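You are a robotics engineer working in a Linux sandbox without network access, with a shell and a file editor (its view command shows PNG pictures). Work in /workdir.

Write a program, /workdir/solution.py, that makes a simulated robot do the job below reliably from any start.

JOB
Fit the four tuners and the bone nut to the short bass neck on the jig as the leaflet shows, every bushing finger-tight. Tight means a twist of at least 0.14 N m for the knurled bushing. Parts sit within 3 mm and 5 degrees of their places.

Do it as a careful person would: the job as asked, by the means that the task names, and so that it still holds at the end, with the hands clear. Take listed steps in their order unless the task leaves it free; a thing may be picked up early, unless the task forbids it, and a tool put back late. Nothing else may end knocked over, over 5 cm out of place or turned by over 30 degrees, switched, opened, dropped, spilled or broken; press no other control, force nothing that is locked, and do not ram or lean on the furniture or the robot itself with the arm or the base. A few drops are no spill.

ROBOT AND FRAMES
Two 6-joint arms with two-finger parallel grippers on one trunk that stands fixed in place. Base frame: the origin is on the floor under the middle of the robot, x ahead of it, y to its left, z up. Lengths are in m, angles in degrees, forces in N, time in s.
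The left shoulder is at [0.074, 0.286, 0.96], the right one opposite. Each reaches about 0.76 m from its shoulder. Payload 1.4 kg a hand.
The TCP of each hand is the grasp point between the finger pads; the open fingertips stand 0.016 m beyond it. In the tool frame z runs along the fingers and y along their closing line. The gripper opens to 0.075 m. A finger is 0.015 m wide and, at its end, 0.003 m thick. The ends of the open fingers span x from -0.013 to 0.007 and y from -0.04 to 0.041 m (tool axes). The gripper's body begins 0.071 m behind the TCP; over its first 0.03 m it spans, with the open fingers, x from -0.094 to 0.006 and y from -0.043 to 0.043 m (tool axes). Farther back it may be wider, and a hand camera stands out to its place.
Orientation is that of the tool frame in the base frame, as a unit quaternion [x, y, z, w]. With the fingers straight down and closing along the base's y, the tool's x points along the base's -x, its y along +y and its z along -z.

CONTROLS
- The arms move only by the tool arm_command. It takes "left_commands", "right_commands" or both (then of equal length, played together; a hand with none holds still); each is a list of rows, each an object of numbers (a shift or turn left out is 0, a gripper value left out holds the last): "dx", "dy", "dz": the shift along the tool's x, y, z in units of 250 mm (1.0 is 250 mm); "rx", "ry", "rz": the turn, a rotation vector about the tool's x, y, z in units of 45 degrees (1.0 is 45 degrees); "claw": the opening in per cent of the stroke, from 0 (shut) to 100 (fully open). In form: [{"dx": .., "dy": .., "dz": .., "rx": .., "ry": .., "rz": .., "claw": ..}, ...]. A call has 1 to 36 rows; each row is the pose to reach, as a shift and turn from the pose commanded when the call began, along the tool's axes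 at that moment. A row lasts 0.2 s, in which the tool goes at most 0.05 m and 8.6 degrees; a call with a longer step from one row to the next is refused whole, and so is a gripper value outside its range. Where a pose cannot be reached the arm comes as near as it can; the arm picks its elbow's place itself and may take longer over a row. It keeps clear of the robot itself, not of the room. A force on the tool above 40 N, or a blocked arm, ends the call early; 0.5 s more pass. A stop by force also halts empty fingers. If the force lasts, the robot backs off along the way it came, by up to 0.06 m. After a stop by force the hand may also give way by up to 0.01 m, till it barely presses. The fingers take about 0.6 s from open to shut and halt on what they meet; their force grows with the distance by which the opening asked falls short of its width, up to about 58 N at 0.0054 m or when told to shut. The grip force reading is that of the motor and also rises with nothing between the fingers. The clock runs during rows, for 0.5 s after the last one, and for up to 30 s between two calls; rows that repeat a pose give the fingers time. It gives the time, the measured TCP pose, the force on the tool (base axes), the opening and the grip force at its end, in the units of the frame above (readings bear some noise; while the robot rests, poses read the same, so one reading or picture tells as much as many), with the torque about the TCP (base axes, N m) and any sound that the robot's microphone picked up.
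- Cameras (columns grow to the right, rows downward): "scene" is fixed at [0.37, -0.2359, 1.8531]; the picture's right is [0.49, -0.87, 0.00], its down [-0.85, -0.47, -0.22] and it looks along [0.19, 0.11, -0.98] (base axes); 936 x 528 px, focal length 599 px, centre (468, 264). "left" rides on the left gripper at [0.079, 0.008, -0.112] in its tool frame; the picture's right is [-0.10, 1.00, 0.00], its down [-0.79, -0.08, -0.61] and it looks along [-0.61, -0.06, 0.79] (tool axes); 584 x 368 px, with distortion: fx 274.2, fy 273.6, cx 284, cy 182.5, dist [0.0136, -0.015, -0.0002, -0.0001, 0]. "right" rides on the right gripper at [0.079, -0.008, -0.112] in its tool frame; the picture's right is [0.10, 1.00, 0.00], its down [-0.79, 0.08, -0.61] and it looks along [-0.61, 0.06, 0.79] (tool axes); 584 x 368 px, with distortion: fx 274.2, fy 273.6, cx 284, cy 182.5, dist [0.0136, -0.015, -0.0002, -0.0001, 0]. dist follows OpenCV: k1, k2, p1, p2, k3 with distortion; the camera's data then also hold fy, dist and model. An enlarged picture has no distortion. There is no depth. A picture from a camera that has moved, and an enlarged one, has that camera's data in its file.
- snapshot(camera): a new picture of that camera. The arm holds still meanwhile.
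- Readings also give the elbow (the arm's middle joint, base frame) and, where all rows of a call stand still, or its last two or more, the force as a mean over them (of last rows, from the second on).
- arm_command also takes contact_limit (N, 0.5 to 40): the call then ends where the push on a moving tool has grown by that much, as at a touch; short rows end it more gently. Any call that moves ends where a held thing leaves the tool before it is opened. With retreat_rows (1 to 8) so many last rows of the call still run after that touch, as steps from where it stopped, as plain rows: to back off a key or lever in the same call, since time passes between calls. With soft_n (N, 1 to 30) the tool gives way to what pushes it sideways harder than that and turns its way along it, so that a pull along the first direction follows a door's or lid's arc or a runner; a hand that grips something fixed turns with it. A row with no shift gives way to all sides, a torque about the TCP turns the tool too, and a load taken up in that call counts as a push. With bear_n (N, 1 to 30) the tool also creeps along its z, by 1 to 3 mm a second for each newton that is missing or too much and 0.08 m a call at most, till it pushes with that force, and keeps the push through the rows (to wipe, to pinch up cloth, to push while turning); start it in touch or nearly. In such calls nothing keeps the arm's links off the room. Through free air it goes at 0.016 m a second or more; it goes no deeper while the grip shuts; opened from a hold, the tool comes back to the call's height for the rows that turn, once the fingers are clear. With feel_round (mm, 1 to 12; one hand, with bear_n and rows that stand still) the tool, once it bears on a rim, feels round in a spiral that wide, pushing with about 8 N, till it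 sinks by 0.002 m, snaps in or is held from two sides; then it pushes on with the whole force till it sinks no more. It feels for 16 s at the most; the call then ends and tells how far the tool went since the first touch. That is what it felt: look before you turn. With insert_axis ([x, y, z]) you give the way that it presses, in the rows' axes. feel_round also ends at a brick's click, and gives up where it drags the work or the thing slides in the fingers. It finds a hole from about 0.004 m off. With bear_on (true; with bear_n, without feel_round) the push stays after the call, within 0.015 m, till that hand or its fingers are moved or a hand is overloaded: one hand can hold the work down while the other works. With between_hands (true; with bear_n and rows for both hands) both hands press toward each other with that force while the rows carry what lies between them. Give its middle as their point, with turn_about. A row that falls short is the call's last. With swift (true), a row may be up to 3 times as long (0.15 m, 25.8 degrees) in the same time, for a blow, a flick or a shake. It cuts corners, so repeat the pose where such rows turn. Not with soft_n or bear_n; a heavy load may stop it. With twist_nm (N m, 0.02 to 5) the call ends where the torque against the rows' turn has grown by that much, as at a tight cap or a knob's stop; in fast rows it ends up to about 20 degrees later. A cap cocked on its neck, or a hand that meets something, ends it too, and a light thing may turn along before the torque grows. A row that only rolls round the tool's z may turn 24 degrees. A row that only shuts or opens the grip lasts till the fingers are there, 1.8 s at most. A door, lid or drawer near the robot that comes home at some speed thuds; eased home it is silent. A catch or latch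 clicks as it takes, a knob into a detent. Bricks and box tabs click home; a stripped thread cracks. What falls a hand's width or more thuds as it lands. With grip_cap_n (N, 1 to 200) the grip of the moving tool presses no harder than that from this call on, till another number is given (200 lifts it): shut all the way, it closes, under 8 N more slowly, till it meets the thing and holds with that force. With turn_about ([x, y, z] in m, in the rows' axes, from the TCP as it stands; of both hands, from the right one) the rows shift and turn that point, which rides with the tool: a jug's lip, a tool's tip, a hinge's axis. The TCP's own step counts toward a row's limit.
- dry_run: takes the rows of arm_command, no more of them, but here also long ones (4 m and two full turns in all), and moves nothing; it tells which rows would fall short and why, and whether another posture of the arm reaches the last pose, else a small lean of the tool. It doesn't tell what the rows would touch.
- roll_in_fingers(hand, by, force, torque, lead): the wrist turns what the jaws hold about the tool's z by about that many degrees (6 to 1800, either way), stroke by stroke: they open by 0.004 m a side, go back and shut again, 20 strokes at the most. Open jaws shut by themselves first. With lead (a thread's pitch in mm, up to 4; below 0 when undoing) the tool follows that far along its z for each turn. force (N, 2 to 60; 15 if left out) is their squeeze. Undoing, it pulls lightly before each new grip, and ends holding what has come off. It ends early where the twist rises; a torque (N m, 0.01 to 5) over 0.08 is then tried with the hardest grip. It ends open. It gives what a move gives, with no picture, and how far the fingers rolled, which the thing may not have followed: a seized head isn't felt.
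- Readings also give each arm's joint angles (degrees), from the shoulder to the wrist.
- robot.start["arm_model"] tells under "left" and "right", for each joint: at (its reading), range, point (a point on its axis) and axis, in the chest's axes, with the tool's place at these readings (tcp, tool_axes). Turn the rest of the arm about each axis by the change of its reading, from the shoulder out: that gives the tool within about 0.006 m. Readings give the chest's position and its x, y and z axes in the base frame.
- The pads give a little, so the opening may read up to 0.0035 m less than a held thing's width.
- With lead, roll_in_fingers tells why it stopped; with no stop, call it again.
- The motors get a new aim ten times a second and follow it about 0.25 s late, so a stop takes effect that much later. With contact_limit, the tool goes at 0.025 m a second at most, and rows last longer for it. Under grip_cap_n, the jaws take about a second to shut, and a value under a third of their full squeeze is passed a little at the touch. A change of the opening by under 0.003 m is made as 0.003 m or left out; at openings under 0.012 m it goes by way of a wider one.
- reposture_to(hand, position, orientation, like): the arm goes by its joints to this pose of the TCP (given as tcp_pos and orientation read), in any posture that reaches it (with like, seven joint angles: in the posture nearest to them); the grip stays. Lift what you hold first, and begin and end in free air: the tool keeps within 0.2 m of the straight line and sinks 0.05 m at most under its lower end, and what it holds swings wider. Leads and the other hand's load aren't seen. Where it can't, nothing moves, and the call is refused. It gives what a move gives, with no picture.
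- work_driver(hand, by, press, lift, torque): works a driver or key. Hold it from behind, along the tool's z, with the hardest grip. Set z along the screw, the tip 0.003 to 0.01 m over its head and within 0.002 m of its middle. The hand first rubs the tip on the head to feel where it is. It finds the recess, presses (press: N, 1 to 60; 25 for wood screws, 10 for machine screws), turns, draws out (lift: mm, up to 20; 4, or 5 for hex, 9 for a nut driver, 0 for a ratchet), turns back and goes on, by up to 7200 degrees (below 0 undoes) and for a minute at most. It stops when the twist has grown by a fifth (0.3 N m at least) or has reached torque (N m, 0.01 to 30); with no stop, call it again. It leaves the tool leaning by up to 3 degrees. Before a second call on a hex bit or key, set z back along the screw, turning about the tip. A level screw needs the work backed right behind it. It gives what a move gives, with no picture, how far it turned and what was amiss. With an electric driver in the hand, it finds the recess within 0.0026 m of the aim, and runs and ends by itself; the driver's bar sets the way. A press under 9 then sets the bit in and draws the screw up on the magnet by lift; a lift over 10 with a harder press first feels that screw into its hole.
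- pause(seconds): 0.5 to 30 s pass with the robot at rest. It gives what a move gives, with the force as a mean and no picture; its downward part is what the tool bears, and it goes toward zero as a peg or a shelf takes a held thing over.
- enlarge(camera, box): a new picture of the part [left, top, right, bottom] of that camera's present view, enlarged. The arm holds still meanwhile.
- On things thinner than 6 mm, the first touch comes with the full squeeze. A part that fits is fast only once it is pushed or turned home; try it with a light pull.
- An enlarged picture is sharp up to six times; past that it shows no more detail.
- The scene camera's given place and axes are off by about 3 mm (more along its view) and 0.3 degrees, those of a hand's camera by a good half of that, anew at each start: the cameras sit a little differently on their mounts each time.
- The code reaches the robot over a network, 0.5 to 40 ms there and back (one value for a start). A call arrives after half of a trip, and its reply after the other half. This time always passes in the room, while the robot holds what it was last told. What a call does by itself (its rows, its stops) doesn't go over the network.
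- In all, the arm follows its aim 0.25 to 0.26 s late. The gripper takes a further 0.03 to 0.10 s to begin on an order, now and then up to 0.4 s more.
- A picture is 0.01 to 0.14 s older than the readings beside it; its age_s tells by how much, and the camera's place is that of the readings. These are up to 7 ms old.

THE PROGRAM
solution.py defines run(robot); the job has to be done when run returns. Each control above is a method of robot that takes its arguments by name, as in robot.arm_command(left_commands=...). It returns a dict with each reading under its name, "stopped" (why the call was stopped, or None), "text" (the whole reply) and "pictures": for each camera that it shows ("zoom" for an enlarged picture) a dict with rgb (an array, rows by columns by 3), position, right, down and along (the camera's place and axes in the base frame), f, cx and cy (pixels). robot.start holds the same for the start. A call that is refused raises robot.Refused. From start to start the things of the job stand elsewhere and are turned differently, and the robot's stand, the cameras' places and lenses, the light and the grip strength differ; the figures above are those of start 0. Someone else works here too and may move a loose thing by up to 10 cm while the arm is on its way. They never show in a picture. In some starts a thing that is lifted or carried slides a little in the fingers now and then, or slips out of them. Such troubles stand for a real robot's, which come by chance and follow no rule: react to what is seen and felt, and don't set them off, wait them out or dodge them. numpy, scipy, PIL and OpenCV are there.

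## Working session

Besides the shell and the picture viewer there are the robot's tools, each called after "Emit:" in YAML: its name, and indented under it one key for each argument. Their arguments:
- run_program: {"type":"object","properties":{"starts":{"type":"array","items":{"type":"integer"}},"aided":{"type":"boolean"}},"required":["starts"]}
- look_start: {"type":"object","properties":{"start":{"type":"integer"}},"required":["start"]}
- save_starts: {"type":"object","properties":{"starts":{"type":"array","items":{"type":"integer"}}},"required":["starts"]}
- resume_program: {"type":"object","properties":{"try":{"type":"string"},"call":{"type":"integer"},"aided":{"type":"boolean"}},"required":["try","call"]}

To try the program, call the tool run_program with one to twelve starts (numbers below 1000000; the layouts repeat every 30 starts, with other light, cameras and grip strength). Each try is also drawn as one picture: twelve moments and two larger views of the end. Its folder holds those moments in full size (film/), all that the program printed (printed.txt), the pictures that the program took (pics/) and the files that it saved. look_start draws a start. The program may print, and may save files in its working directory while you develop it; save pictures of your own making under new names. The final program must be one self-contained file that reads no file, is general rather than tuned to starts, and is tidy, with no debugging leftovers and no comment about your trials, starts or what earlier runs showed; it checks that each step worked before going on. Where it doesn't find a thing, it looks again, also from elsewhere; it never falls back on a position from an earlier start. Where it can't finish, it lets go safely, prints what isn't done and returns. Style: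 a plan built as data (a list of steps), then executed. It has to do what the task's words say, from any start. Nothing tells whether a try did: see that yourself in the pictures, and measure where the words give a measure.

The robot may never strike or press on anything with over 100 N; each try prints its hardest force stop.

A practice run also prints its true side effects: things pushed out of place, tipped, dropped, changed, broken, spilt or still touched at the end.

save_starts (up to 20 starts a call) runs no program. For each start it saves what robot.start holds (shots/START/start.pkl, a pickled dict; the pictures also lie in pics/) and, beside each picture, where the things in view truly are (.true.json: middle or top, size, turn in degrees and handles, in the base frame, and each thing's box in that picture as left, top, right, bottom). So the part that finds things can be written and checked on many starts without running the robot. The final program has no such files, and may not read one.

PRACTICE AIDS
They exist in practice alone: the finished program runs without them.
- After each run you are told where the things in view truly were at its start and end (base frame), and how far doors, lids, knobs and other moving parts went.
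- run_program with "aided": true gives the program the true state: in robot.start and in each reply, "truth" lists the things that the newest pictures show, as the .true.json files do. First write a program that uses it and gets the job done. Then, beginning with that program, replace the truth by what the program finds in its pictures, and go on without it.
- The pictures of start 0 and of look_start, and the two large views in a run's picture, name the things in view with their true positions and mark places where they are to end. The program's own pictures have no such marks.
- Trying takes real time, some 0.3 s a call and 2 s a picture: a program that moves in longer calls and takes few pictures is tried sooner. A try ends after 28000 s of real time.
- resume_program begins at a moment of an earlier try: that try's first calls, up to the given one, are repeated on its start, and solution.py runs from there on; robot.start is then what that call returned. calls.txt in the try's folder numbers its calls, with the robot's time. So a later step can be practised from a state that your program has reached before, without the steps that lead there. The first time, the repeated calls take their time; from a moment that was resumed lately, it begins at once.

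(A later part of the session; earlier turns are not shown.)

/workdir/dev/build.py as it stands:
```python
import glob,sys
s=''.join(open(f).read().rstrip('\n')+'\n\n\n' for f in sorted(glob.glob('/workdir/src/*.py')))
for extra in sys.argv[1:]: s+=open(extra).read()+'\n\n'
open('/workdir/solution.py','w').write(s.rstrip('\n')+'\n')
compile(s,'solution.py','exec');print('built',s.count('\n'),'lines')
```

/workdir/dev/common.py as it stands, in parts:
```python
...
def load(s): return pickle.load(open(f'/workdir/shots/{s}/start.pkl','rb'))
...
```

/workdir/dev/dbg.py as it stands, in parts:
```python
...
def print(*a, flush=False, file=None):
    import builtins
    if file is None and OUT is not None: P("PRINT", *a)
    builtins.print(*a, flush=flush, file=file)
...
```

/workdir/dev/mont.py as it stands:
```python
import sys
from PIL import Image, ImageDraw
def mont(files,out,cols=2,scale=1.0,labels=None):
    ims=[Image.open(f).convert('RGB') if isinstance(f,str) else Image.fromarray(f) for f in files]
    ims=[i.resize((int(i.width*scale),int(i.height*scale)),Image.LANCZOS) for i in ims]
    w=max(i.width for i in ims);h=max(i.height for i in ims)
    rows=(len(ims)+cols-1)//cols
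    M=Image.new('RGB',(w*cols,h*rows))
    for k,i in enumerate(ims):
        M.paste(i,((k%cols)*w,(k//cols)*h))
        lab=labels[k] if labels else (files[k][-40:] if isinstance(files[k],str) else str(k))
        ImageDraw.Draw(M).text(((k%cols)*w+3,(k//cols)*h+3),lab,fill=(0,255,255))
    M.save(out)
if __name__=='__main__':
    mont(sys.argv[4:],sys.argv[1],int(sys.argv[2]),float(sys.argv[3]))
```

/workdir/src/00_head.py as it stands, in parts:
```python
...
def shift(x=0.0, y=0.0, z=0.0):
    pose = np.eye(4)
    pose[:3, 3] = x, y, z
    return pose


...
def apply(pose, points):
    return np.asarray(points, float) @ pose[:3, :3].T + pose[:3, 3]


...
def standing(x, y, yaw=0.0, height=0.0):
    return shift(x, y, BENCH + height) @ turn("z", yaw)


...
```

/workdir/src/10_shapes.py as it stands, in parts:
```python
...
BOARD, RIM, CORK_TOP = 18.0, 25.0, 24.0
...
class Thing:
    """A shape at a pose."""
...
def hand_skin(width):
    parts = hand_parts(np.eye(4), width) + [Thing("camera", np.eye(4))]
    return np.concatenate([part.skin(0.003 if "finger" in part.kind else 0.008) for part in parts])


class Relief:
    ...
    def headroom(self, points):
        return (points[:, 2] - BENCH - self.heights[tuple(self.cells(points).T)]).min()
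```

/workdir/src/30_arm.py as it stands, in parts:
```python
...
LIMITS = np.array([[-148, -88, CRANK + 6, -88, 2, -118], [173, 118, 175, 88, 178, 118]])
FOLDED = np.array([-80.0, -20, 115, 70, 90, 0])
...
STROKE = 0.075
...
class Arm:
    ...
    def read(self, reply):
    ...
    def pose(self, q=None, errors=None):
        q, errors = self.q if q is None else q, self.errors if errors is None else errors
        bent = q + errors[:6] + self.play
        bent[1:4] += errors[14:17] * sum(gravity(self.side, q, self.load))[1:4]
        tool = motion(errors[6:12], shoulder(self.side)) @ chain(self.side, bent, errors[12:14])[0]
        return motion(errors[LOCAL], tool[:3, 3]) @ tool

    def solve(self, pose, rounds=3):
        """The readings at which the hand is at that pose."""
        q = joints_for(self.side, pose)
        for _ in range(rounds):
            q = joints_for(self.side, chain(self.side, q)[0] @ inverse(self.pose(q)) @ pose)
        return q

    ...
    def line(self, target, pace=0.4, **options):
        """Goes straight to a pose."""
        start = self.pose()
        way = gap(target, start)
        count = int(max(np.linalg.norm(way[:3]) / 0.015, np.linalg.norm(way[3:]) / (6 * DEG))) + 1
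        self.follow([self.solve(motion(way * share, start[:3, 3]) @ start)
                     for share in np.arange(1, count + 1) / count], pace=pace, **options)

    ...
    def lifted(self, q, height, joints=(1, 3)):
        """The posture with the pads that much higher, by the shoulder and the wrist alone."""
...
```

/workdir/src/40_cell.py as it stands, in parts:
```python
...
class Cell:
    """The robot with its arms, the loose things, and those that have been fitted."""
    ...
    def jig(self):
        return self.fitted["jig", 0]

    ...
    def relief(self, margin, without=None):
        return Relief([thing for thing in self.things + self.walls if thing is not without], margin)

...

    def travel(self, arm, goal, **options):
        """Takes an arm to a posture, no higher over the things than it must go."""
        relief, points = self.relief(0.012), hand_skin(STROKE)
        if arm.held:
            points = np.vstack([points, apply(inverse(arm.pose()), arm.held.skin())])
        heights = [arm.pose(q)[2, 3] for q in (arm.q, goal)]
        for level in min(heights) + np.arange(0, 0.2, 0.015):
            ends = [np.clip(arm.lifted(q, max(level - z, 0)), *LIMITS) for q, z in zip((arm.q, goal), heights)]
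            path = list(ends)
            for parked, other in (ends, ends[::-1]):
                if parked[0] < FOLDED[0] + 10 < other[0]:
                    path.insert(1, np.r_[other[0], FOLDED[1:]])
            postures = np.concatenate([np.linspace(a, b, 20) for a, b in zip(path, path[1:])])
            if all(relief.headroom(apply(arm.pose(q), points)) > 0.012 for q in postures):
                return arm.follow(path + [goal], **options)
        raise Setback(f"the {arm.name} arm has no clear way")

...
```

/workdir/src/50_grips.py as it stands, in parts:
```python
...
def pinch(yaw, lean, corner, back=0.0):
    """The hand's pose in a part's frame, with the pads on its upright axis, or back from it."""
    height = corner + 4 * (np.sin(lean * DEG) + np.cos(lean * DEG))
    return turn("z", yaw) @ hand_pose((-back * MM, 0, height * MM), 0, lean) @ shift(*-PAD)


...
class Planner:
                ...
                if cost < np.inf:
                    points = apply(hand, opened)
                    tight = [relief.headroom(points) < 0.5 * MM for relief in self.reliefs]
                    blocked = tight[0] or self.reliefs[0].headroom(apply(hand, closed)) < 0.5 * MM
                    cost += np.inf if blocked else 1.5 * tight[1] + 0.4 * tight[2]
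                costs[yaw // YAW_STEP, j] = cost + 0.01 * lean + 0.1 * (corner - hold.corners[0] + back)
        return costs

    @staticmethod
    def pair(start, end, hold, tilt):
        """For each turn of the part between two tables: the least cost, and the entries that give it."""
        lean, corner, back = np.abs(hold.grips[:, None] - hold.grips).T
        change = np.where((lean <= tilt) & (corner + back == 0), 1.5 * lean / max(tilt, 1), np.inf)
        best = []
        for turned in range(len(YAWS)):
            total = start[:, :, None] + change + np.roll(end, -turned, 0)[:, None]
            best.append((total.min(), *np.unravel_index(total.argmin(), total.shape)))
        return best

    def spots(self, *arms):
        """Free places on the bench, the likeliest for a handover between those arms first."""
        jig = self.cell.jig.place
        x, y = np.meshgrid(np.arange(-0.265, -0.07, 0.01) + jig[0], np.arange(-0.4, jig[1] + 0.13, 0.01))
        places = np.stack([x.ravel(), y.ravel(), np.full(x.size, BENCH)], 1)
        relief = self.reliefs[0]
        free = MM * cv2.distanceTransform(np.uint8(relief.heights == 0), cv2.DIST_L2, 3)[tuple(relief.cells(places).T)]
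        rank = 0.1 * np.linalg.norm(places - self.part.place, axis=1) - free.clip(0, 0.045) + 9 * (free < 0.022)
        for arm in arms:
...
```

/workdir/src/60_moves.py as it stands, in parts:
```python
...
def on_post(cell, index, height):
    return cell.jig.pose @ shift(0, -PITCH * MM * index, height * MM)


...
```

```bash
pkill -f mock.py; grep -B8 -A3 "no clear way" /tmp/m1.txt | head -40 | cut -c1-200; grep -B6 -A8 "no clear way" /tmp/m0.txt | head -40 | cut -c1-200; cat /tmp/m0.txt /tmp/m1.txt | grep -E "LEG (washer|neck)" | awk '{$1="";$2=""; print}' | awk 'NR%3==0' | cut -c1-120 | head -50
```

```text
[224 638s] STROKE f20 long w 20.0 start [ 0. -0.  0.] 0 trim [ 1.  -1.7  1.6] end [-0.6  1.6 -0.4] h 1.1 twist -0.00
[226 652s] STROKE f20 long w 20.0 start [ 0. -0.  0.] 0 trim [ 1.  -1.7  1.6] end [-0.6  1.6 -0.4] h 0.7 twist -0.00
[228 665s] STROKE f20 long w 20.0 start [ 0. -0.  0.] 0 trim [ 1.  -1.7  1.6] end [-0.6  1.6 -0.4] h 0.3 twist -0.00
[230 674s] STROKE f200 short w 20.0 start [ 0. -0.  0.] 0 trim [ 1.  -1.7  1.6] end [-0.6  1.7 -0.4] h 0.0 twist 0.01
[232 679s] STROKE f200 short w 20.0 start [-0.8 -0.  -2.1] 0 trim [ 0.7 -1.7  0.8] end [-0.2  1.7  0.7] h 0.0 twist 0.01
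[233 680s]  fingers 34.0 -> 34.0  0 N
[234 682s] STEP bushing 3 on its post
[234 682s] LEG bushing left 524,-185 y-48 l48 -> 603,383 y-48 l48 w 20.3 tilt 0.0 last cost 1.4 cpu 1.4
bushing 3 on its post: the left arm has no clear way
[236 684s]  fingers 46.0 -> 46.0  0 N
[238 691s] LEG bushing left 524,-185 y-48 l48 -> 603,383 y-48 l48 w 20.3 tilt 0.0 last cost 1.4 cpu 1.4
[239 698s]  settle [-2.  -1.6 -0.8  0.1  0.1 -0.2]
[241 700s]  settle [-2.1 -1.6 -3.9  0.   0.  -0.2] -> [-0.  -0.2  0.2  0.3 -0.4  0.4] 1 steps 
[242 702s]  fingers 13.3 -> 20.3  0 N
bushing 3 on its post: the left arm has no clear way
[245 706s]  settle [ 3.6 -3.9 -3.7 -1.2 -1.1  0. ] -> [ 0.1 -0.2 -0.2 -0.1 -0.1 -0. ] 1 steps 
[246 708s]  press [ -3.6   3.7 -16.9   1.1   1.   -0. ] of 15.2 F [0.6, -0.3, 0.0] part [ 527.2 -189.    -1.9]
[248 710s]  fingers 36.3 -> 36.3  0 N
[250 718s] LEG bushing left 523,-184 y-48 l48 -> 603,383 y-48 l48 w 20.3 tilt 0.0 last cost 1.4 cpu 1.4
[251 725s]  settle [-2.4 -2.  -0.8  0.   0.1 -0.4]
[253 728s]  settle [-2.4 -1.9 -3.9  0.   0.1 -0.4] -> [ 0.  -0.2  0.2  0.4 -0.4  0.3] 1 steps 
[254 730s]  fingers 13.3 -> 20.3  0 N
bushing 3 on its post: the left arm has no clear way
[257 733s]  settle [ 3.7 -3.9 -3.8 -1.2 -1.1 -0. ] -> [ 0.1 -0.2 -0.2 -0.1 -0.1 -0. ] 1 steps 
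[258 735s]  press [ -3.6   3.7 -16.9   1.1   1.    0. ] of 15.2 F [0.6, -0.3, 0.0] part [ 526.3 -188.1   -1.9]
[260 737s]  fingers 36.3 -> 36.3  0 N
[262 745s] LEG bushing left 522,-183 y-48 l48 -> 603,383 y-48 l48 w 20.3 tilt 0.0 last cost 1.4 cpu 1.4
[263 752s]  settle [-2.4 -2.  -0.8  0.   0.1 -0.4]
[265 755s]  settle [-2.4 -1.9 -3.9  0.   0.1 -0.4] -> [ 0.  -0.2  0.2  0.4 -0.4  0.3] 1 steps 
[266 757s]  fingers 13.3 -> 20.3  0 N
bushing 3 on its post: the left arm has no clear way
[269 760s]  settle [ 3.7 -3.9 -3.8 -1.2 -1.1  0. ] -> [ 0.1 -0.2 -0.2 -0.1 -0.1  0. ] 1 steps 
[270 762s]  press [ -3.6   3.7 -16.9   1.1   1.   -0. ] of 15.2 F [0.6, -0.3, 0.0] part [ 525.5 -187.1   -1.9]
[272 764s]  fingers 36.3 -> 36.3  0 N
[274 773s] LEG bushing left 521,-182 y-48 l48 -> 603,383 y-48 l48 w 20.3 tilt 0.0 last cost 1.4 cpu 1.5
[275 779s]  settle [-2.4 -2.  -0.8  0.   0.1 -0.4]
[277 782s]  settle [-2.4 -1.9 -3.9  0.   0.1 -0.4] -> [-0.  -0.2  0.2  0.4 -0.4  0.3] 1 steps 
[278 784s]  fingers 13.3 -> 20.3  0 N
bushing 3 on its post: the left arm has no clear way
[281 787s]  settle [ 3.7 -3.9 -3.8 -1.2 -1.1 -0. ] -> [ 0.1 -0.2 -0.2 -0.1 -0.1 -0. ] 1 steps 
[169 419s]  fingers 34.0 -> 34.0  0 N
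[170 420s] STEP bushing 2 on its post
[170 420s] LEG bushing left 513,-215 y-60 l52 -> 606,328 y-61 l52 w 20.3 tilt 0.0 last cost 1.9 cpu 1.5
[171 425s]  settle [-2.1 -1.6 -1.1  0.1  0.1 -0.2]
[173 428s]  settle [-2.2 -1.6 -4.   0.   0.  -0.2] -> [-0.1 -0.2 -0.   0.4 -0.3  0.4] 1 steps 
[174 430s]  fingers 13.3 -> 20.3  0 N
bushing 2 on its post: the left arm has no clear way
[177 434s]  settle [ 3.5 -3.8 -5.1 -1.2 -1.2 -0. ] -> [ 0.1 -0.2 -0.3 -0.2 -0.1 -0. ] 1 steps 
[178 436s]  press [ -3.5   3.6 -17.    1.1   1.   -0. ] of 15.3 F [-0.6, 0.1, -0.2] part [ 515.1 -220.    -1.9]
[180 438s]  fingers 36.3 -> 36.3  0 N
[182 446s] LEG bushing left 512,-214 y-60 l52 -> 606,328 y-61 l52 w 20.3 tilt 0.0 last cost 1.7 cpu 1.5
[184 454s]  settle [-2.5 -1.9 -0.8  0.   0.1 -0.4] -> [-0.3 -0.2 -1.1  0.4 -0.3  0.3] 1 steps 
[186 457s]  settle [-0.3 -0.2 -4.   0.4 -0.4  0.3] -> [-0.2 -0.3  0.1  0.4 -0.4  0.3] 1 steps 
[187 459s]  fingers 13.3 -> 20.3  0 N
bushing 2 on its post: the left arm has no clear way
[190 463s]  settle [ 3.3 -3.8 -5.4 -1.2 -1.2  0. ] -> [ 0.  -0.3 -0.3 -0.2 -0.2  0. ] 1 steps 
[191 465s]  press [ -3.5   3.7 -17.    1.1   1.   -0. ] of 15.3 F [-0.6, 0.1, -0.2] part [ 514.4 -218.9   -1.9]
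[193 467s]  fingers 36.3 -> 36.3  0 N
[195 475s] LEG bushing left 511,-213 y-60 l52 -> 606,328 y-61 l52 w 20.3 tilt 0.0 last cost 1.6 cpu 1.6
[197 483s]  settle [-2.5 -1.9 -0.8  0.   0.1 -0.4] -> [-0.3 -0.2 -1.1  0.4 -0.3  0.3] 1 steps 
[199 486s]  settle [-0.3 -0.2 -3.9  0.4 -0.4  0.3] -> [-0.2 -0.3  0.   0.4 -0.4  0.3] 1 steps 
[200 488s]  fingers 13.3 -> 20.3  0 N
[203 495s]  settle [  4.9   3.3 -18.    0.3  -1.4   0.2] -> [ 0.7  0.2  0.1 -0.7 -0.3 -0. ] 1 steps 
  LEG washer left 486,-121 y-48 l48 -> 703,169 y-30 l48 w 24.0 tilt 0.0 last cost 1.4 cpu 1.2
  LEG washer right 491,-264 y-48 l56 -> 702,28 y30 l56 w 24.0 tilt 8.0 last cost 2.5 cpu 1.3
  LEG washer left 434,71 y-54 l32 -> 658,370 y0 l32 w 24.0 tilt 0.0 last cost 1.0 cpu 1.3
  LEG neck left y -300 cant 20 lean -35 roll 2 width 43.7 cost 1.5 cpu 3.4
  LEG washer left 411,21 y-48 l32 -> 656,277 y-18 l32 w 24.0 tilt 0.0 last cost 1.0 cpu 1.4
  LEG washer left 395,121 y-54 l24 -> 608,417 y-18 l24 w 24.0 tilt 0.0 last cost 0.9 cpu 1.3
  LEG washer left 393,-24 y-54 l20 -> 609,282 y-12 l20 w 24.0 tilt 0.0 last cost 0.8 cpu 1.5
  LEG washer left 430,108 y-60 l32 -> 657,373 y-6 l32 w 24.0 tilt 0.0 last cost 1.0 cpu 1.6
  LEG neck left y -300 cant 20 lean -25 roll 2 width 43.7 cost 1.2 cpu 3.6
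  LEG washer left 434,65 y-54 l32 -> 658,325 y-12 l32 w 24.0 tilt 0.0 last cost 1.0 cpu 1.6
  LEG washer left 497,69 y-54 l44 -> 704,367 y-6 l44 w 24.0 tilt 0.0 last cost 1.3 cpu 1.5
  LEG washer left 492,-76 y-48 l44 -> 703,233 y-18 l44 w 24.0 tilt 0.0 last cost 1.3 cpu 1.4
  LEG washer left 382,43 y-54 l20 -> 607,322 y-19 l20 w 24.0 tilt 0.0 last cost 0.8 cpu 1.7
  LEG neck left y -285 cant 26 lean -35 roll 6 width 42.7 cost 3.6 cpu 5.7
  LEG washer left 496,15 y-54 l44 -> 705,277 y-18 l44 w 24.0 tilt 0.0 last cost 1.3 cpu 1.5
  LEG neck right y -315 cant 24 lean 35 roll 10 width 44.1 cost 5.5 cpu 5.7
  LEG washer left 479,-101 y-48 l48 -> 708,171 y-24 l48 w 24.0 tilt 0.0 last cost 1.4 cpu 1.4
  LEG washer left 467,195 y-48 l32 -> 657,413 y12 l32 w 24.0 tilt 0.0 last cost 1.1 cpu 1.2
  LEG washer left 465,51 y-48 l32 -> 657,280 y-18 l32 w 24.0 tilt 0.0 last cost 1.0 cpu 1.4
  LEG washer left 479,-6 y-48 l44 -> 703,274 y-18 l44 w 24.0 tilt 0.0 last cost 1.3 cpu 1.3
  LEG neck left y -285 cant 26 lean -25 roll 6 width 42.7 cost 3.1 cpu 4.8
  LEG washer left 464,58 y-54 l44 -> 708,328 y-6 l44 w 24.0 tilt 0.0 last cost 1.3 cpu 1.3
  LEG washer left 401,137 y-66 l20 -> 605,359 y-12 l20 w 24.0 tilt 0.0 last cost 0.8 cpu 1.3
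  LEG washer left 385,-7 y-60 l20 -> 605,224 y-12 l20 w 24.0 tilt 0.0 last cost 0.8 cpu 1.7
  LEG washer left 428,57 y-48 l32 -> 655,323 y-18 l32 w 24.0 tilt 0.0 last cost 1.0 cpu 1.6
  LEG neck left y -285 cant 26 lean -35 roll 4 width 42.7 cost 2.6 cpu 5.4
  LEG washer left 488,48 y-54 l44 -> 701,322 y-18 l44 w 24.0 tilt 0.0 last cost 1.3 cpu 1.4
  LEG washer left 346,216 y-54 l24 -> 605,468 y18 l24 w 24.0 tilt 0.0 last cost 0.9 cpu 1.5
  LEG washer left 345,71 y-54 l20 -> 605,334 y-18 l20 w 24.0 tilt 0.0 last cost 0.8 cpu 1.9
  LEG washer left 473,39 y-48 l44 -> 707,327 y-12 l44 w 24.0 tilt 0.0 last cost 1.3 cpu 1.6
  LEG neck left y -285 cant 26 lean -35 roll 10 width 42.7 cost 5.7 cpu 5.8
  LEG washer left 480,-72 y-54 l44 -> 705,221 y-12 l44 w 24.0 tilt 0.0 last cost 1.3 cpu 1.5
  LEG washer left 407,74 y-48 l32 -> 661,368 y6 l32 w 24.0 tilt 0.0 last cost 1.0 cpu 1.7
  LEG washer left 416,-69 y-48 l32 -> 661,233 y-6 l32 w 24.0 tilt 0.0 last cost 1.0 cpu 1.7
```

```bash
cd /workdir/dev; cat > t35.py <<'E'
from lib import *
LAY=pickle.load(open('layouts.pkl','rb'))
class R: pass
n=16
r=R();r.start=pickle.load(open(f'/workdir/shots/{n}/start.pkl','rb'))
c=Cell(r);L=LAY[n];c.fitted['jig',0]=[Thing(*t) for t in L if t[0]=='jig'][0]
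c.walls=[Thing('rear',c.jig.pose)]
c.fitted['neck',0]=Thing('neck',c.jig.pose@shift(z=.024))
for i in range(4): c.fitted['tuner',i]=Thing('tuner',on_post(c,i,BOARD))
arm=c.arms[0]
q0=arm.lifted(arm.solve(standing(.528,-.19)@pinch(-48,48,2)),.02);q1=arm.lifted(arm.solve(on_post(c,2,70)@pinch(-48,48,2)),.024)
print(q0,q1);rel=c.relief(.012);P=hand_skin(STROKE)
for level in (.8,.85,.9,.95):
    e=[np.clip(arm.lifted(q,max(level-arm.pose(q)[2,3],0)),*LIMITS) for q in (q0,q1)]
    Q=np.linspace(*e,8);print(level,e[0],e[1],[round(rel.headroom(apply(arm.pose(q),P))*1e3) for q in Q],[round(apply(arm.pose(q),P)[:,0].max()*1e3) for q in Q])
E
python t35.py
```

```text
[46.02 75.   40.41 15.38 88.53 -1.32] [-17.73  50.3   67.86  35.35  47.27 -56.29]
0.8 [46.02 72.38 40.41 17.62 88.53 -1.32] [-17.73  50.3   67.86  35.35  47.27 -56.29] [46, -3, -1, -125, -183, -169, 31, 44] [573, 626, 665, 689, 699, 695, 678, 649]
0.85 [46.02 67.18 40.41 21.14 88.53 -1.32] [-17.73  50.3   67.86  35.35  47.27 -56.29] [96, 39, 33, -79, -163, -155, 37, 44] [571, 624, 663, 687, 698, 694, 678, 649]
0.9 [46.02 62.31 40.41 23.26 88.53 -1.32] [-17.73  44.49  67.86  37.68  47.27 -56.29] [143, 90, 83, 7, -111, -105, 86, 96] [567, 620, 658, 682, 692, 688, 672, 643]
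0.95 [46.02 57.75 40.41 24.08 88.53 -1.32] [-17.73  38.87  67.86  38.65  47.27 -56.29] [184, 141, 133, 131, -58, -52, 134, 144] [565, 617, 654, 677, 686, 683, 668, 643]
```

```bash
cd /workdir; python - <<'E'
p='src/40_cell.py';s=open(p).read()
old=s[s.index("            path = list(ends)\n"):s.index("            postures = np.concatenate")]
new='''            path = [ends[0], *self.waypoints(arm, *ends), ends[1]]
'''
s=s.replace(old,new)
s=s.replace('''    def travel(self, arm, goal''','''    @staticmethod
    def waypoints(arm, start, end):
        """Postures that keep a wide swing from bulging out: folded up, or on the straight line."""
        if min(start[0], end[0]) < FOLDED[0] + 10 < max(start[0], end[0]):
            return [np.r_[max(start[0], end[0]), FOLDED[1:]]]
        if abs(start[0] - end[0]) < 20:
            return []
        middle = arm.pose((start + end) / 2)
        middle[:3, 3] = (arm.pose(start) + arm.pose(end))[:3, 3] / 2
        return [np.clip(arm.solve(middle), *LIMITS)]

    def travel(self, arm, goal''')
open(p,'w').write(s)
E
python dev/build.py dev/dbg.py; timeout 200 python dev/mock.py 16 2>&1 | grep -E "^mock|LEFT|Error|: [a-z]+ [a-z]+ " | cut -c1-200
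```

```text
built 1864 lines
[349 1146s] LEFT []
mock 16 sim 1146 s, cpu 51 s
```

Emit:
run_program:
  starts: [0,2,3,9]

```text
start 0: the program ran to its end; ended at 567 s after 370 calls; force stops 0; side effects: none; picture: runs/024_start0/film.png
truly, at the start (base frame, m): short bass neck middle [0.579, -0.139, 0.755], turned -90.0 degrees; bone nut middle [0.526, -0.572, 0.745], turned -102.0 degrees; bass tuner middle [0.454, 0.005, 0.766], turned 114.0 degrees; washer middle [0.49, -0.126, 0.756], turned -88.0 degrees; bass tuner middle [0.495, 0.109, 0.766], turned -177.0 degrees; washer middle [0.492, -0.174, 0.756], turned -88.0 degrees; bass tuner middle [0.509, 0.226, 0.766], turned 55.0 degrees; washer middle [0.494, -0.222, 0.756], turned -88.0 degrees; bass tuner middle [0.422, -0.12, 0.766], turned 171.0 degrees; washer middle [0.496, -0.27, 0.756], turned -88.0 degrees; knurled bushing middle [0.61, -0.56, 0.744], turned -7.0 degrees; knurled bushing middle [0.426, -0.438, 0.744], turned -102.0 degrees; knurled bushing middle [0.515, -0.404, 0.744], turned 174.0 degrees; knurled bushing middle [0.585, -0.491, 0.744], turned -39.0 degrees; washer rest middle [0.494, -0.226, 0.747], turned -88.0 degrees; valve middle [0.568, -0.695, 0.793], turned -90.0 degrees
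truly, at the end (base frame, m): short bass neck middle [0.584, -0.137, 0.755], turned -91.0 degrees; bone nut middle [0.526, -0.572, 0.745], turned -102.0 degrees; bass tuner middle [0.73, 0.075, 0.784], turned -90.0 degrees; washer middle [0.49, -0.126, 0.756], turned -88.0 degrees; bass tuner middle [0.73, 0.12, 0.784], turned -90.0 degrees; washer middle [0.492, -0.174, 0.756], turned -88.0 degrees; bass tuner middle [0.73, 0.165, 0.784], turned -90.0 degrees; washer middle [0.494, -0.222, 0.756], turned -88.0 degrees; bass tuner middle [0.73, 0.03, 0.784], turned -90.0 degrees; washer middle [0.496, -0.27, 0.756], turned -88.0 degrees; knurled bushing middle [0.61, -0.56, 0.744], turned -7.0 degrees; knurled bushing middle [0.426, -0.438, 0.744], turned -102.0 degrees; knurled bushing middle [0.515, -0.404, 0.744], turned 174.0 degrees; knurled bushing middle [0.585, -0.491, 0.744], turned -39.0 degrees
the neck over the posts: the right camera does not show what it should
the neck over the posts: the right camera does not show what it should
the neck over the posts: the right camera does not show what it should
the neck over the posts: the right camera does not show what it should
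the neck over the posts: the right camera does not show what it should

start 2: the program ran to its end; ended at 2133 s after 1026 calls; force stops 0; side effects: none; picture: runs/024_start2/film.png
truly, at the start (base frame, m): short bass neck middle [0.534, 0.123, 0.755], turned -89.0 degrees; bone nut middle [0.6, -0.05, 0.745], turned -180.0 degrees; bass tuner middle [0.473, 0.485, 0.766], turned -54.0 degrees; washer middle [0.414, 0.114, 0.756], turned -90.0 degrees; bass tuner middle [0.405, 0.31, 0.766], turned -96.0 degrees; washer middle [0.414, 0.066, 0.756], turned -90.0 degrees; bass tuner middle [0.397, 0.424, 0.766], turned 1.0 degrees; washer middle [0.414, 0.018, 0.756], turned -90.0 degrees; bass tuner middle [0.4, 0.224, 0.766], turned 32.0 degrees; washer middle [0.415, -0.03, 0.756], turned -90.0 degrees; knurled bushing middle [0.576, -0.315, 0.744], turned -23.0 degrees; knurled bushing middle [0.496, -0.332, 0.744], turned 77.0 degrees; knurled bushing middle [0.559, -0.259, 0.744], turned -2.0 degrees; knurled bushing middle [0.414, -0.182, 0.744], turned 65.0 degrees; valve middle [0.518, -0.495, 0.793], turned -90.0 degrees; washer rest middle [0.414, 0.014, 0.747], turned -90.0 degrees
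truly, at the end (base frame, m): short bass neck middle [0.643, 0.101, 0.779], turned -90.0 degrees; bone nut middle [0.645, 0.183, 0.795], turned -90.0 degrees; bass tuner middle [0.68, 0.365, 0.784], turned -91.0 degrees; washer middle [0.66, 0.365, 0.787], turned 71.0 degrees; bass tuner middle [0.68, 0.275, 0.784], turned -91.0 degrees; washer middle [0.66, 0.32, 0.787], turned 136.0 degrees; bass tuner middle [0.68, 0.229, 0.784], turned -92.0 degrees; washer middle [0.66, 0.275, 0.787], turned -91.0 degrees; bass tuner middle [0.68, 0.32, 0.784], turned -91.0 degrees; washer middle [0.66, 0.23, 0.787], turned 153.0 degrees; knurled bushing middle [0.66, 0.275, 0.792], turned 114.0 degrees; knurled bushing middle [0.66, 0.23, 0.792], turned -151.0 degrees; knurled bushing middle [0.66, 0.32, 0.792], turned -22.0 degrees; knurled bushing middle [0.66, 0.365, 0.792], turned 50.0 degrees
tuner 2 in its pocket: the tuner does not go into its place
the neck over the posts: the left arm was stopped: stopped in row 7 (left hand): the held thing left the tool; the commanded pose is now the measured one

start 3: the program ran to its end; ended at 2207 s after 1160 calls; force stops 0; side effects: none; picture: runs/024_start3/film.png
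truly, at the start (base frame, m): short bass neck middle [0.486, 0.145, 0.755], turned -89.0 degrees; bone nut middle [0.534, -0.233, 0.745], turned -115.0 degrees; bass tuner middle [0.45, 0.533, 0.766], turned -88.0 degrees; washer middle [0.396, 0.119, 0.756], turned -91.0 degrees; bass tuner middle [0.379, 0.414, 0.766], turned -98.0 degrees; washer middle [0.395, 0.071, 0.756], turned -91.0 degrees; bass tuner middle [0.357, 0.351, 0.766], turned -81.0 degrees; washer middle [0.395, 0.023, 0.756], turned -91.0 degrees; bass tuner middle [0.38, 0.229, 0.766], turned -90.0 degrees; washer middle [0.394, -0.025, 0.756], turned -91.0 degrees; knurled bushing middle [0.327, -0.041, 0.744], turned 102.0 degrees; knurled bushing middle [0.354, -0.174, 0.744], turned -150.0 degrees; knurled bushing middle [0.416, -0.195, 0.744], turned -103.0 degrees; knurled bushing middle [0.541, -0.297, 0.744], turned -40.0 degrees; valve middle [0.468, -0.445, 0.793], turned -90.0 degrees; valve holder middle [0.468, -0.445, 0.751], turned -90.0 degrees
truly, at the end (base frame, m): short bass neck middle [0.592, 0.152, 0.779], turned -90.0 degrees; bone nut middle [0.594, 0.235, 0.793], turned -90.0 degrees; bass tuner middle [0.63, 0.414, 0.784], turned -92.0 degrees; washer middle [0.611, 0.415, 0.787], turned -16.0 degrees; bass tuner middle [0.63, 0.369, 0.784], turned -91.0 degrees; washer middle [0.61, 0.369, 0.787], turned 29.0 degrees; bass tuner middle [0.63, 0.28, 0.784], turned -90.0 degrees; washer middle [0.61, 0.324, 0.787], turned 21.0 degrees; bass tuner middle [0.63, 0.324, 0.784], turned -92.0 degrees; washer middle [0.61, 0.279, 0.787], turned -91.0 degrees; knurled bushing middle [0.61, 0.415, 0.792], turned 74.0 degrees; knurled bushing middle [0.61, 0.325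, 0.792], turned -118.0 degrees; knurled bushing middle [0.61, 0.37, 0.792], turned -124.0 degrees; knurled bushing middle [0.61, 0.28, 0.792], turned -180.0 degrees; valve middle [0.468, -0.445, 0.793], turned -90.0 degrees; thumb nut middle [0.508, -0.603, 0.895], turned -90.0 degrees
tuner 2 in its pocket: the tuner does not go into its place
tuner 2 in its pocket: the tuner does not go into its place
tuner 3 in its pocket: the tuner does not go into its place

start 9: the program ran to its end; ended at 2717 s after 1469 calls; force stops 0; side effects: none; picture: runs/024_start9/film.png
truly, at the start (base frame, m): short bass neck middle [0.588, 0.002, 0.755], turned -90.0 degrees; bone nut middle [0.524, -0.106, 0.745], turned -13.0 degrees; bass tuner middle [0.48, 0.217, 0.766], turned 96.0 degrees; washer middle [0.483, -0.01, 0.756], turned -90.0 degrees; bass tuner middle [0.488, 0.343, 0.766], turned 116.0 degrees; washer middle [0.483, -0.058, 0.756], turned -90.0 degrees; bass tuner middle [0.489, 0.16, 0.766], turned -76.0 degrees; washer middle [0.483, -0.106, 0.756], turned -90.0 degrees; bass tuner middle [0.49, 0.054, 0.766], turned -105.0 degrees; washer middle [0.483, -0.154, 0.756], turned -90.0 degrees; knurled bushing middle [0.538, -0.474, 0.744], turned 174.0 degrees; knurled bushing middle [0.564, -0.333, 0.744], turned 167.0 degrees; knurled bushing middle [0.429, -0.234, 0.744], turned -103.0 degrees; knurled bushing middle [0.517, -0.333, 0.744], turned -31.0 degrees; washer rest middle [0.483, -0.11, 0.747], turned -90.0 degrees; valve middle [0.568, -0.595, 0.793], turned -90.0 degrees
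truly, at the end (base frame, m): short bass neck middle [0.694, 0.001, 0.779], turned -90.0 degrees; bone nut middle [0.694, 0.085, 0.793], turned -90.0 degrees; bass tuner middle [0.73, 0.265, 0.784], turned -91.0 degrees; washer middle [0.711, 0.265, 0.787], turned -27.0 degrees; bass tuner middle [0.73, 0.22, 0.784], turned -91.0 degrees; washer middle [0.711, 0.22, 0.787], turned -28.0 degrees; bass tuner middle [0.73, 0.174, 0.784], turned -92.0 degrees; washer middle [0.71, 0.175, 0.787], turned -12.0 degrees; bass tuner middle [0.73, 0.129, 0.784], turned -92.0 degrees; washer middle [0.71, 0.131, 0.787], turned 38.0 degrees; knurled bushing middle [0.71, 0.13, 0.792], turned 152.0 degrees; knurled bushing middle [0.71, 0.22, 0.792], turned 147.0 degrees; knurled bushing middle [0.71, 0.265, 0.792], turned -113.0 degrees; knurled bushing middle [0.71, 0.175, 0.792], turned -53.0 degrees
tuner 2 in its pocket: the tuner does not go into its place
tuner 4 in its pocket: the tuner does not go into its place
tuner 4 in its pocket: the tuner is not where it was
bushing 1 tight: the fingers do not get round the bushing
```

```bash
cd /workdir; for s in 2 3 9; do grep -E "STEP|PRINT|SURVEY|LEFT" runs/024_start$s/log.txt | awk '{printf "%s ", substr($0,1,60)} END {print ""}' | sed 's/STEP//g; s/in its pocket//g; s/on its post//g'; done; sed -n '/STEP the nut/,$p' runs/024_start3/log.txt | cut -c1-170; sed -n '/STEP the nut/,$p' runs/024_start2/log.txt | tail -22 | cut -c1-170
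```

```text
[0 0s]  tuner 1  [12 3s] SURVEY [('washer', 4), ('tuner', 4), ('bushing', 4), [36 53s]  tuner 2  [120 152s] PRINT tuner 2 : the tuner does not g [137 172s] SURVEY [('washer', 4), ('bushing', 4), ('tuner',  [187 247s]  tuner 3  [214 282s]  tuner 4  [285 363s]  the neck over the posts [300 386s] PRINT the neck over the posts: the left arm was s [314 396s] SURVEY [('washer', 4), ('bushing', 4), ('neck', 1 [360 451s]  washer 1  [381 481s]  washer 2  [407 518s]  washer 3  [445 567s]  washer 4  [477 610s]  bushing 1  [501 646s]  bushing 1 tight [598 948s]  bushing 2  [644 1038s]  bushing 2 tight [722 1311s]  bushing 3  [781 1407s]  bushing 3 tight [862 1698s]  bushing 4  [902 1778s]  bushing 4 tight [980 2045s]  the nut in its slot [1026 2133s] LEFT [] 
[0 0s]  tuner 1  [12 3s] SURVEY [('washer', 4), ('tuner', 4), ('bushing', 4), [107 125s]  tuner 2  [183 209s] PRINT tuner 2 : the tuner does not g [200 225s] SURVEY [('washer', 4), ('bushing', 4), ('tuner',  [271 309s] PRINT tuner 2 : the tuner does not g [291 328s] SURVEY [('washer', 4), ('bushing', 4), ('tuner',  [337 388s]  tuner 3  [406 465s] PRINT tuner 3 : the tuner does not g [423 481s] SURVEY [('washer', 4), ('bushing', 4), ('tuner',  [489 561s]  tuner 4  [519 600s]  the neck over the posts [551 633s]  washer 1  [575 666s]  washer 2  [599 704s]  washer 3  [621 736s]  washer 4  [649 778s]  bushing 1  [676 820s]  bushing 1 tight [749 1084s]  bushing 2  [776 1126s]  bushing 2 tight [846 1396s]  bushing 3  [876 1440s]  bushing 3 tight [941 1692s]  bushing 4  [996 1795s]  bushing 4 tight [1082 2092s]  the nut in its slot [1160 2207s] LEFT [] 
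[0 0s]  tuner 1  [12 3s] SURVEY [('washer', 4), ('tuner', 4), ('bushing', 4), [100 142s]  tuner 2  [184 252s] PRINT tuner 2 : the tuner does not g [201 268s] SURVEY [('washer', 4), ('bushing', 4), ('tuner',  [280 365s]  tuner 3  [364 462s]  tuner 4  [478 591s] PRINT tuner 4 : the tuner does not g [494 606s] SURVEY [('washer', 4), ('bushing', 4), ('neck', 1 [496 620s] PRINT tuner 4 : the tuner is not whe [509 630s] SURVEY [('washer', 4), ('bushing', 4), ('neck', 1 [604 749s]  the neck over the posts [647 815s]  washer 1  [689 878s]  washer 2  [715 915s]  washer 3  [752 964s]  washer 4  [776 999s]  bushing 1  [801 1037s]  bushing 1 tight [882 1301s] PRINT bushing 1 tight: the fingers do not get ro [895 1313s] SURVEY [('bushing', 3), ('rest', 1), ('nut', 1)] [934 1408s]  bushing 2  [982 1494s]  bushing 2 tight [1078 1786s]  bushing 3  [1124 1870s]  bushing 3 tight [1227 2172s]  bushing 4  [1277 2263s]  bushing 4 tight [1397 2605s]  the nut in its slot [1469 2717s] LEFT [] 
[1082 2092s] STEP the nut in its slot
[1082 2092s] LEG nut right 539,-239 y-23 l4 -> 349,-80 y-0 l4 w 4.8 tilt 0 stage cost 3.5 cpu 0.3
[1085 2104s] look r [-0.4  3.5  0.5  0.4  0.3  0.2] q 0.82 n 388 cpu 0.3
[1085 2104s]  refit nut [ 0.1 -0.6  0.   0.  -0.  -1.3] q 0.88 n 51 at [ -76.6 -648.8   -0. ]
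[1086 2105s]  settle [ 1.1 -3.9  3.6 -0.4 -0.8 -1.8] -> [-0.4  1.   1.4 -0.1 -0.5 -0.4] 1 steps 
[1088 2107s] look r [ 0.5 -1.9 -0.5  0.2  0.1  0. ] q 0.84 n 365 cpu 0.2
[1088 2107s]  refit nut [ 0.2  0.6  0.   0.  -0.  -0.4] q 0.86 n 59 at [ -76.4 -648.2   -0. ]
[1096 2116s]  settle [-3.3  2.7 -6.6 -0.4  0.3 -0.9] -> [-0.7  2.  -0.7  0.7 -0.6  0.1] 8 steps FAILED
[1097 2119s]  fingers 0.0 -> 4.1  33 N
[1100 2123s] look r [-0.4  0.  -0.  -0.1 -0.1  0. ] q 0.86 n 377 cpu 0.5
[1100 2123s]  refit nut [-0.1  0.4 -0.2  0.2 -0.1 -0.5] q 0.92 n 38 at [-265.1 -488.9   22.1]
[1102 2126s]  settle [ 9.1  7.4 -7.1  1.3 -2.4  0.1] -> [ 1.3  0.7 -0.2 -0.1 -0.5 -0.5] 2 steps 
[1103 2128s]  press [ -6.8  -4.8 -15.4  -1.4   2.1  -0. ] of 15.2 F [-1.9, -0.9, 2.6] part [346.4 -81.   -0.1]
[1105 2131s]  fingers 20.1 -> 20.0  0 N
[1106 2132s] LEG nut left 345,-81 y0 l20 -> 600,229 y0 l20 w 4.8 tilt 0.0 last cost 0.4 cpu 0.1
[1109 2144s] look l [-0.3  0.7 -0.2  0.1 -0.1 -0.2] q 0.87 n 487 cpu 0.5
[1109 2144s]  refit nut [ 0.6 -0.5  0.  -0.  -0.   0. ] q 0.83 n 50 at [-267.2 -490.6    0. ]
[1110 2146s]  settle [ 2.2 -3.   3.6 -0.6 -0.2  0.3] -> [ 2.1 -1.7  3.  -0.3 -0.1  0.1] 1 steps 
[1112 2148s] look l [ 0.1 -0.1  0.3  0.   0.   0. ] q 0.86 n 327 cpu 0.5
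[1112 2148s]  refit nut [ 0.1  0.   0.  -0.   0.   0.3] q 0.81 n 51 at [-267.1 -490.5    0. ]
[1113 2149s]  settle [ 1.7 -0.2 -5.7  0.1  0.2  0.5] -> [-0.2  0.1 -0.8 -0.1  0.9  0.2] 1 steps 
[1114 2152s]  fingers 0.0 -> 3.9  34 N
[1117 2157s] look l [ 0.3  1.5  1.  -0.2  0.   0.3] q 0.69 n 657 cpu 0.6
[1117 2157s]  refit nut [-0.   0.  -0.1  0.  -0.   0. ] q 0.71 n 36 at [  -8.2 -174.9   79.3]
[1124 2165s]  settle [  3.6  -5.9 -20.3   0.2  -1.2  -0.9] -> [ 1.   0.3 -0.5  0.4 -0.7  0.2] 7 steps 
[1125 2165s] look l [-0.3 -1.1 -0.4 -0.   0.1 -0.1] q 0.71 n 663 cpu 0.4
[1125 2165s]  refit nut [-0.  -0.1 -0.1 -0.  -0.   0.3] q 0.48 n 36 at [ -11.1 -181.8   59. ]
[1127 2168s]  settle [ 1.3  1.5  0.   0.4 -0.7  0. ] -> [-0.1  0.4  0.4  0.1 -0.4 -0.1] 2 steps 
[1128 2168s] look l [ 0.2 -0.4  0.4  0.   0.  -0. ] q 0.70 n 654 cpu 0.6
[1128 2168s]  refit nut [-0.  -0.  -0.1 -0.  -0.   0.1] q 0.51 n 35 at [  -9.8 -181.    58.9]
[1129 2170s]  settle [-0.2  0.8  0.1  0.1 -0.4 -0.2] -> [-0.1  0.4  0.1 -0.1 -0.4  0.3] 1 steps 
[1130 2170s] look l [ 0.1 -0.1  0.1  0.   0.  -0. ] q 0.70 n 662 cpu 0.6
[1130 2170s]  refit nut [-0.   0.  -0.1  0.  -0.   0. ] q 0.52 n 34 at [  -9.8 -180.8   59. ]
[1130 2170s]  settle [-0.1  0.6 -0.  -0.1 -0.4  0.3]
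[1131 2173s]  press [-1.5 -0.  -6.   0.1  0.6 -0. ] of 11.0 F [-3.0, 0.5, 3.2] part [601.8 228.7  53. ]
[1132 2173s] look l [ 0.1  0.1  0.2 -0.   0.  -0. ] q 0.69 n 678 cpu 0.3
[1132 2173s]  refit nut [-0.1 -0.  -0.3  0.  -0.1 -0. ] q 0.48 n 34 at [ -11.5 -180.8   52.8]
[1134 2174s] look l [-0.2 -0.  -0.3 -0.   0.  -0. ] q 0.69 n 686 cpu 0.3
[1134 2174s]  refit nut [-0.  -0.  -0.1  0.  -0.1 -0. ] q 0.48 n 36 at [ -13.  -180.5   56.5]
[1140 2182s]  settle [ 2.3  0.4  2.5 -0.2 -0.7  0.4] -> [ 0.2 -0.1  1.3  0.1 -0.3 -0.4] 6 steps 
[1141 2182s] look l [-0.1 -0.3 -0.2  0.   0.  -0. ] q 0.70 n 673 cpu 0.3
[1141 2182s]  refit nut [-0.  -0.  -0.1  0.  -0.  -0. ] q 0.51 n 36 at [ -10.6 -180.4   57.4]
[1141 2182s]  settle [ 0.3  0.2  1.6  0.  -0.2 -0.3]
[1142 2184s]  press [-1.5  0.5 -5.   0.2  0.5  0. ] of 9.4 F [0.4, 0.5, 3.9] part [601.  229.6  52.4]
[1143 2184s] look l [ 0.3 -0.3  0.2 -0.  -0.  -0. ] q 0.70 n 690 cpu 0.3
[1143 2184s]  refit nut [-0. -0.  0.  0. -0. -0.] q 0.58 n 36 at [ -12.1 -180.1   52.6]
[1145 2186s] look l [-0.3 -0.4 -0.3 -0.   0.  -0. ] q 0.70 n 724 cpu 0.3
[1145 2186s]  refit nut [-0.   0.   0.   0.  -0.  -0.2] q 0.83 n 37 at [ -17.  -179.2   53.7]
[1149 2190s]  settle [ 4.8 -0.7  5.3 -0.3 -1.4 -0.1] -> [ 1.1 -0.1  0.2 -0.3 -0.8  0.1] 4 steps 
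[1150 2190s] look l [ 0.1 -0.   0.3 -0.   0.   0. ] q 0.71 n 678 cpu 0.3
[1150 2190s]  refit nut [-0.  -0.  -0.   0.  -0.   0.1] q 0.51 n 36 at [ -11.8 -180.1   59.1]
[1150 2190s]  settle [ 1.1 -0.1 -0.1 -0.3 -0.8 -0. ]
[1151 2193s]  press [ -2.9   0.5 -11.2   0.1   1.2   0. ] of 11.1 F [-4.6, 1.0, 1.5] part [598.2 229.9  47.9]
[1152 2193s] look l [-0.  -0.1 -0.  -0.  -0.  -0. ] q 0.70 n 712 cpu 0.3
[1152 2193s]  refit nut [ 0.   0.1  0.   0.  -0.  -0.2] q 0.84 n 31 at [ -15.2 -179.6   47.9]
[1154 2196s]  fingers 18.0 -> 17.9  0 N
[1156 2197s] look l [ 0.  -0.1  0.1 -0.   0.  -0. ] q 0.71 n 691 cpu 0.3
[1156 2197s]  refit nut [-0.   0.2 -0.  -0.   0.   0. ] q 0.78 n 41 at [ -12.  -179.8   48. ]
[1158 2200s]  fingers 29.9 -> 29.9  0 N
[1160 2207s] LEFT []
[996 2080s] LEG nut left 393,-159 y1 l32 -> 645,184 y-0 l32 w 4.8 tilt 0.0 last cost 0.6 cpu 0.1
[999 2093s] look l [-0.3 -0.3 -0.2  0.2  0.  -0. ] q 0.88 n 586 cpu 0.5
[999 2093s]  refit nut [ 0.9 -0.3  0.  -0.   0.  -0.1] q 0.80 n 50 at [-261.1 -525.1   -0. ]
[999 2093s]  settle [ 0.7 -1.4  1.6 -0.4 -0.4  0.2]
[1001 2095s] look l [ 0.2 -0.2  0.5  0.   0.1  0. ] q 0.77 n 419 cpu 0.4
[1001 2095s]  refit nut [-0.3 -0.4 -0.   0.  -0.   0.3] q 0.31 n 45 at [-261.5 -525.5   -0. ]
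[1009 2105s]  settle [ 0.7 -0.1 -8.6  0.1 -0.2  0.4] -> [ 1.  -1.9  4.6 -0.   1.  -0.1] 8 steps FAILED
[1010 2107s]  fingers 0.0 -> 3.9  30 N
[1013 2112s] look l [ 0.9  2.3  1.2 -0.1 -0.2  0.4] q 0.73 n 582 cpu 0.3
[1013 2112s]  refit nut [0. 0. 0. 0. 0. 0.] q 0.20 n 28 at [ -16.3 -173.8   73.6]
[1015 2115s]  settle [  9.6  -7.3 -14.6  -0.5  -1.8  -1.6] -> [ 0.9 -0.2  0.9  1.2  0.2  0.1] 2 steps 
[1016 2115s] look l [-0.1 -0.1 -1.4  0.1 -0.1 -0. ] q 0.72 n 548 cpu 0.5
[1016 2115s]  refit nut [-0.  -0.1  0.1 -0.   0.   0.2] q 0.37 n 27 at [ -11.3 -180.4   56.8]
[1016 2115s]  settle [ 0.7  0.1  2.2  1.2  0.3 -0.1]
[1017 2118s]  press [-2.8  1.7 -7.8  0.2  0.8  0.1] of 8.8 F [-0.7, 0.1, 2.5] part [645.9 185.3  49. ]
[1018 2118s] look l [ 0.3 -0.6  0.2  0.  -0.  -0. ] q 0.77 n 584 cpu 0.5
[1018 2118s]  refit nut [-0.  -0.  -0.   0.  -0.  -0.1] q 0.56 n 25 at [ -14.1 -179.2   49.2]
[1020 2121s]  fingers 18.0 -> 17.9  0 N
[1022 2122s] look l [-0.3 -0.6 -0.4 -0.   0.  -0. ] q 0.74 n 530 cpu 0.5
[1022 2122s]  refit nut [0. 0. 0. 0. 0. 0.] q 0.15 n 38 at [ -12. -180.   48.]
[1024 2126s]  fingers 29.9 -> 30.0  0 N
[1026 2133s] LEFT []
```

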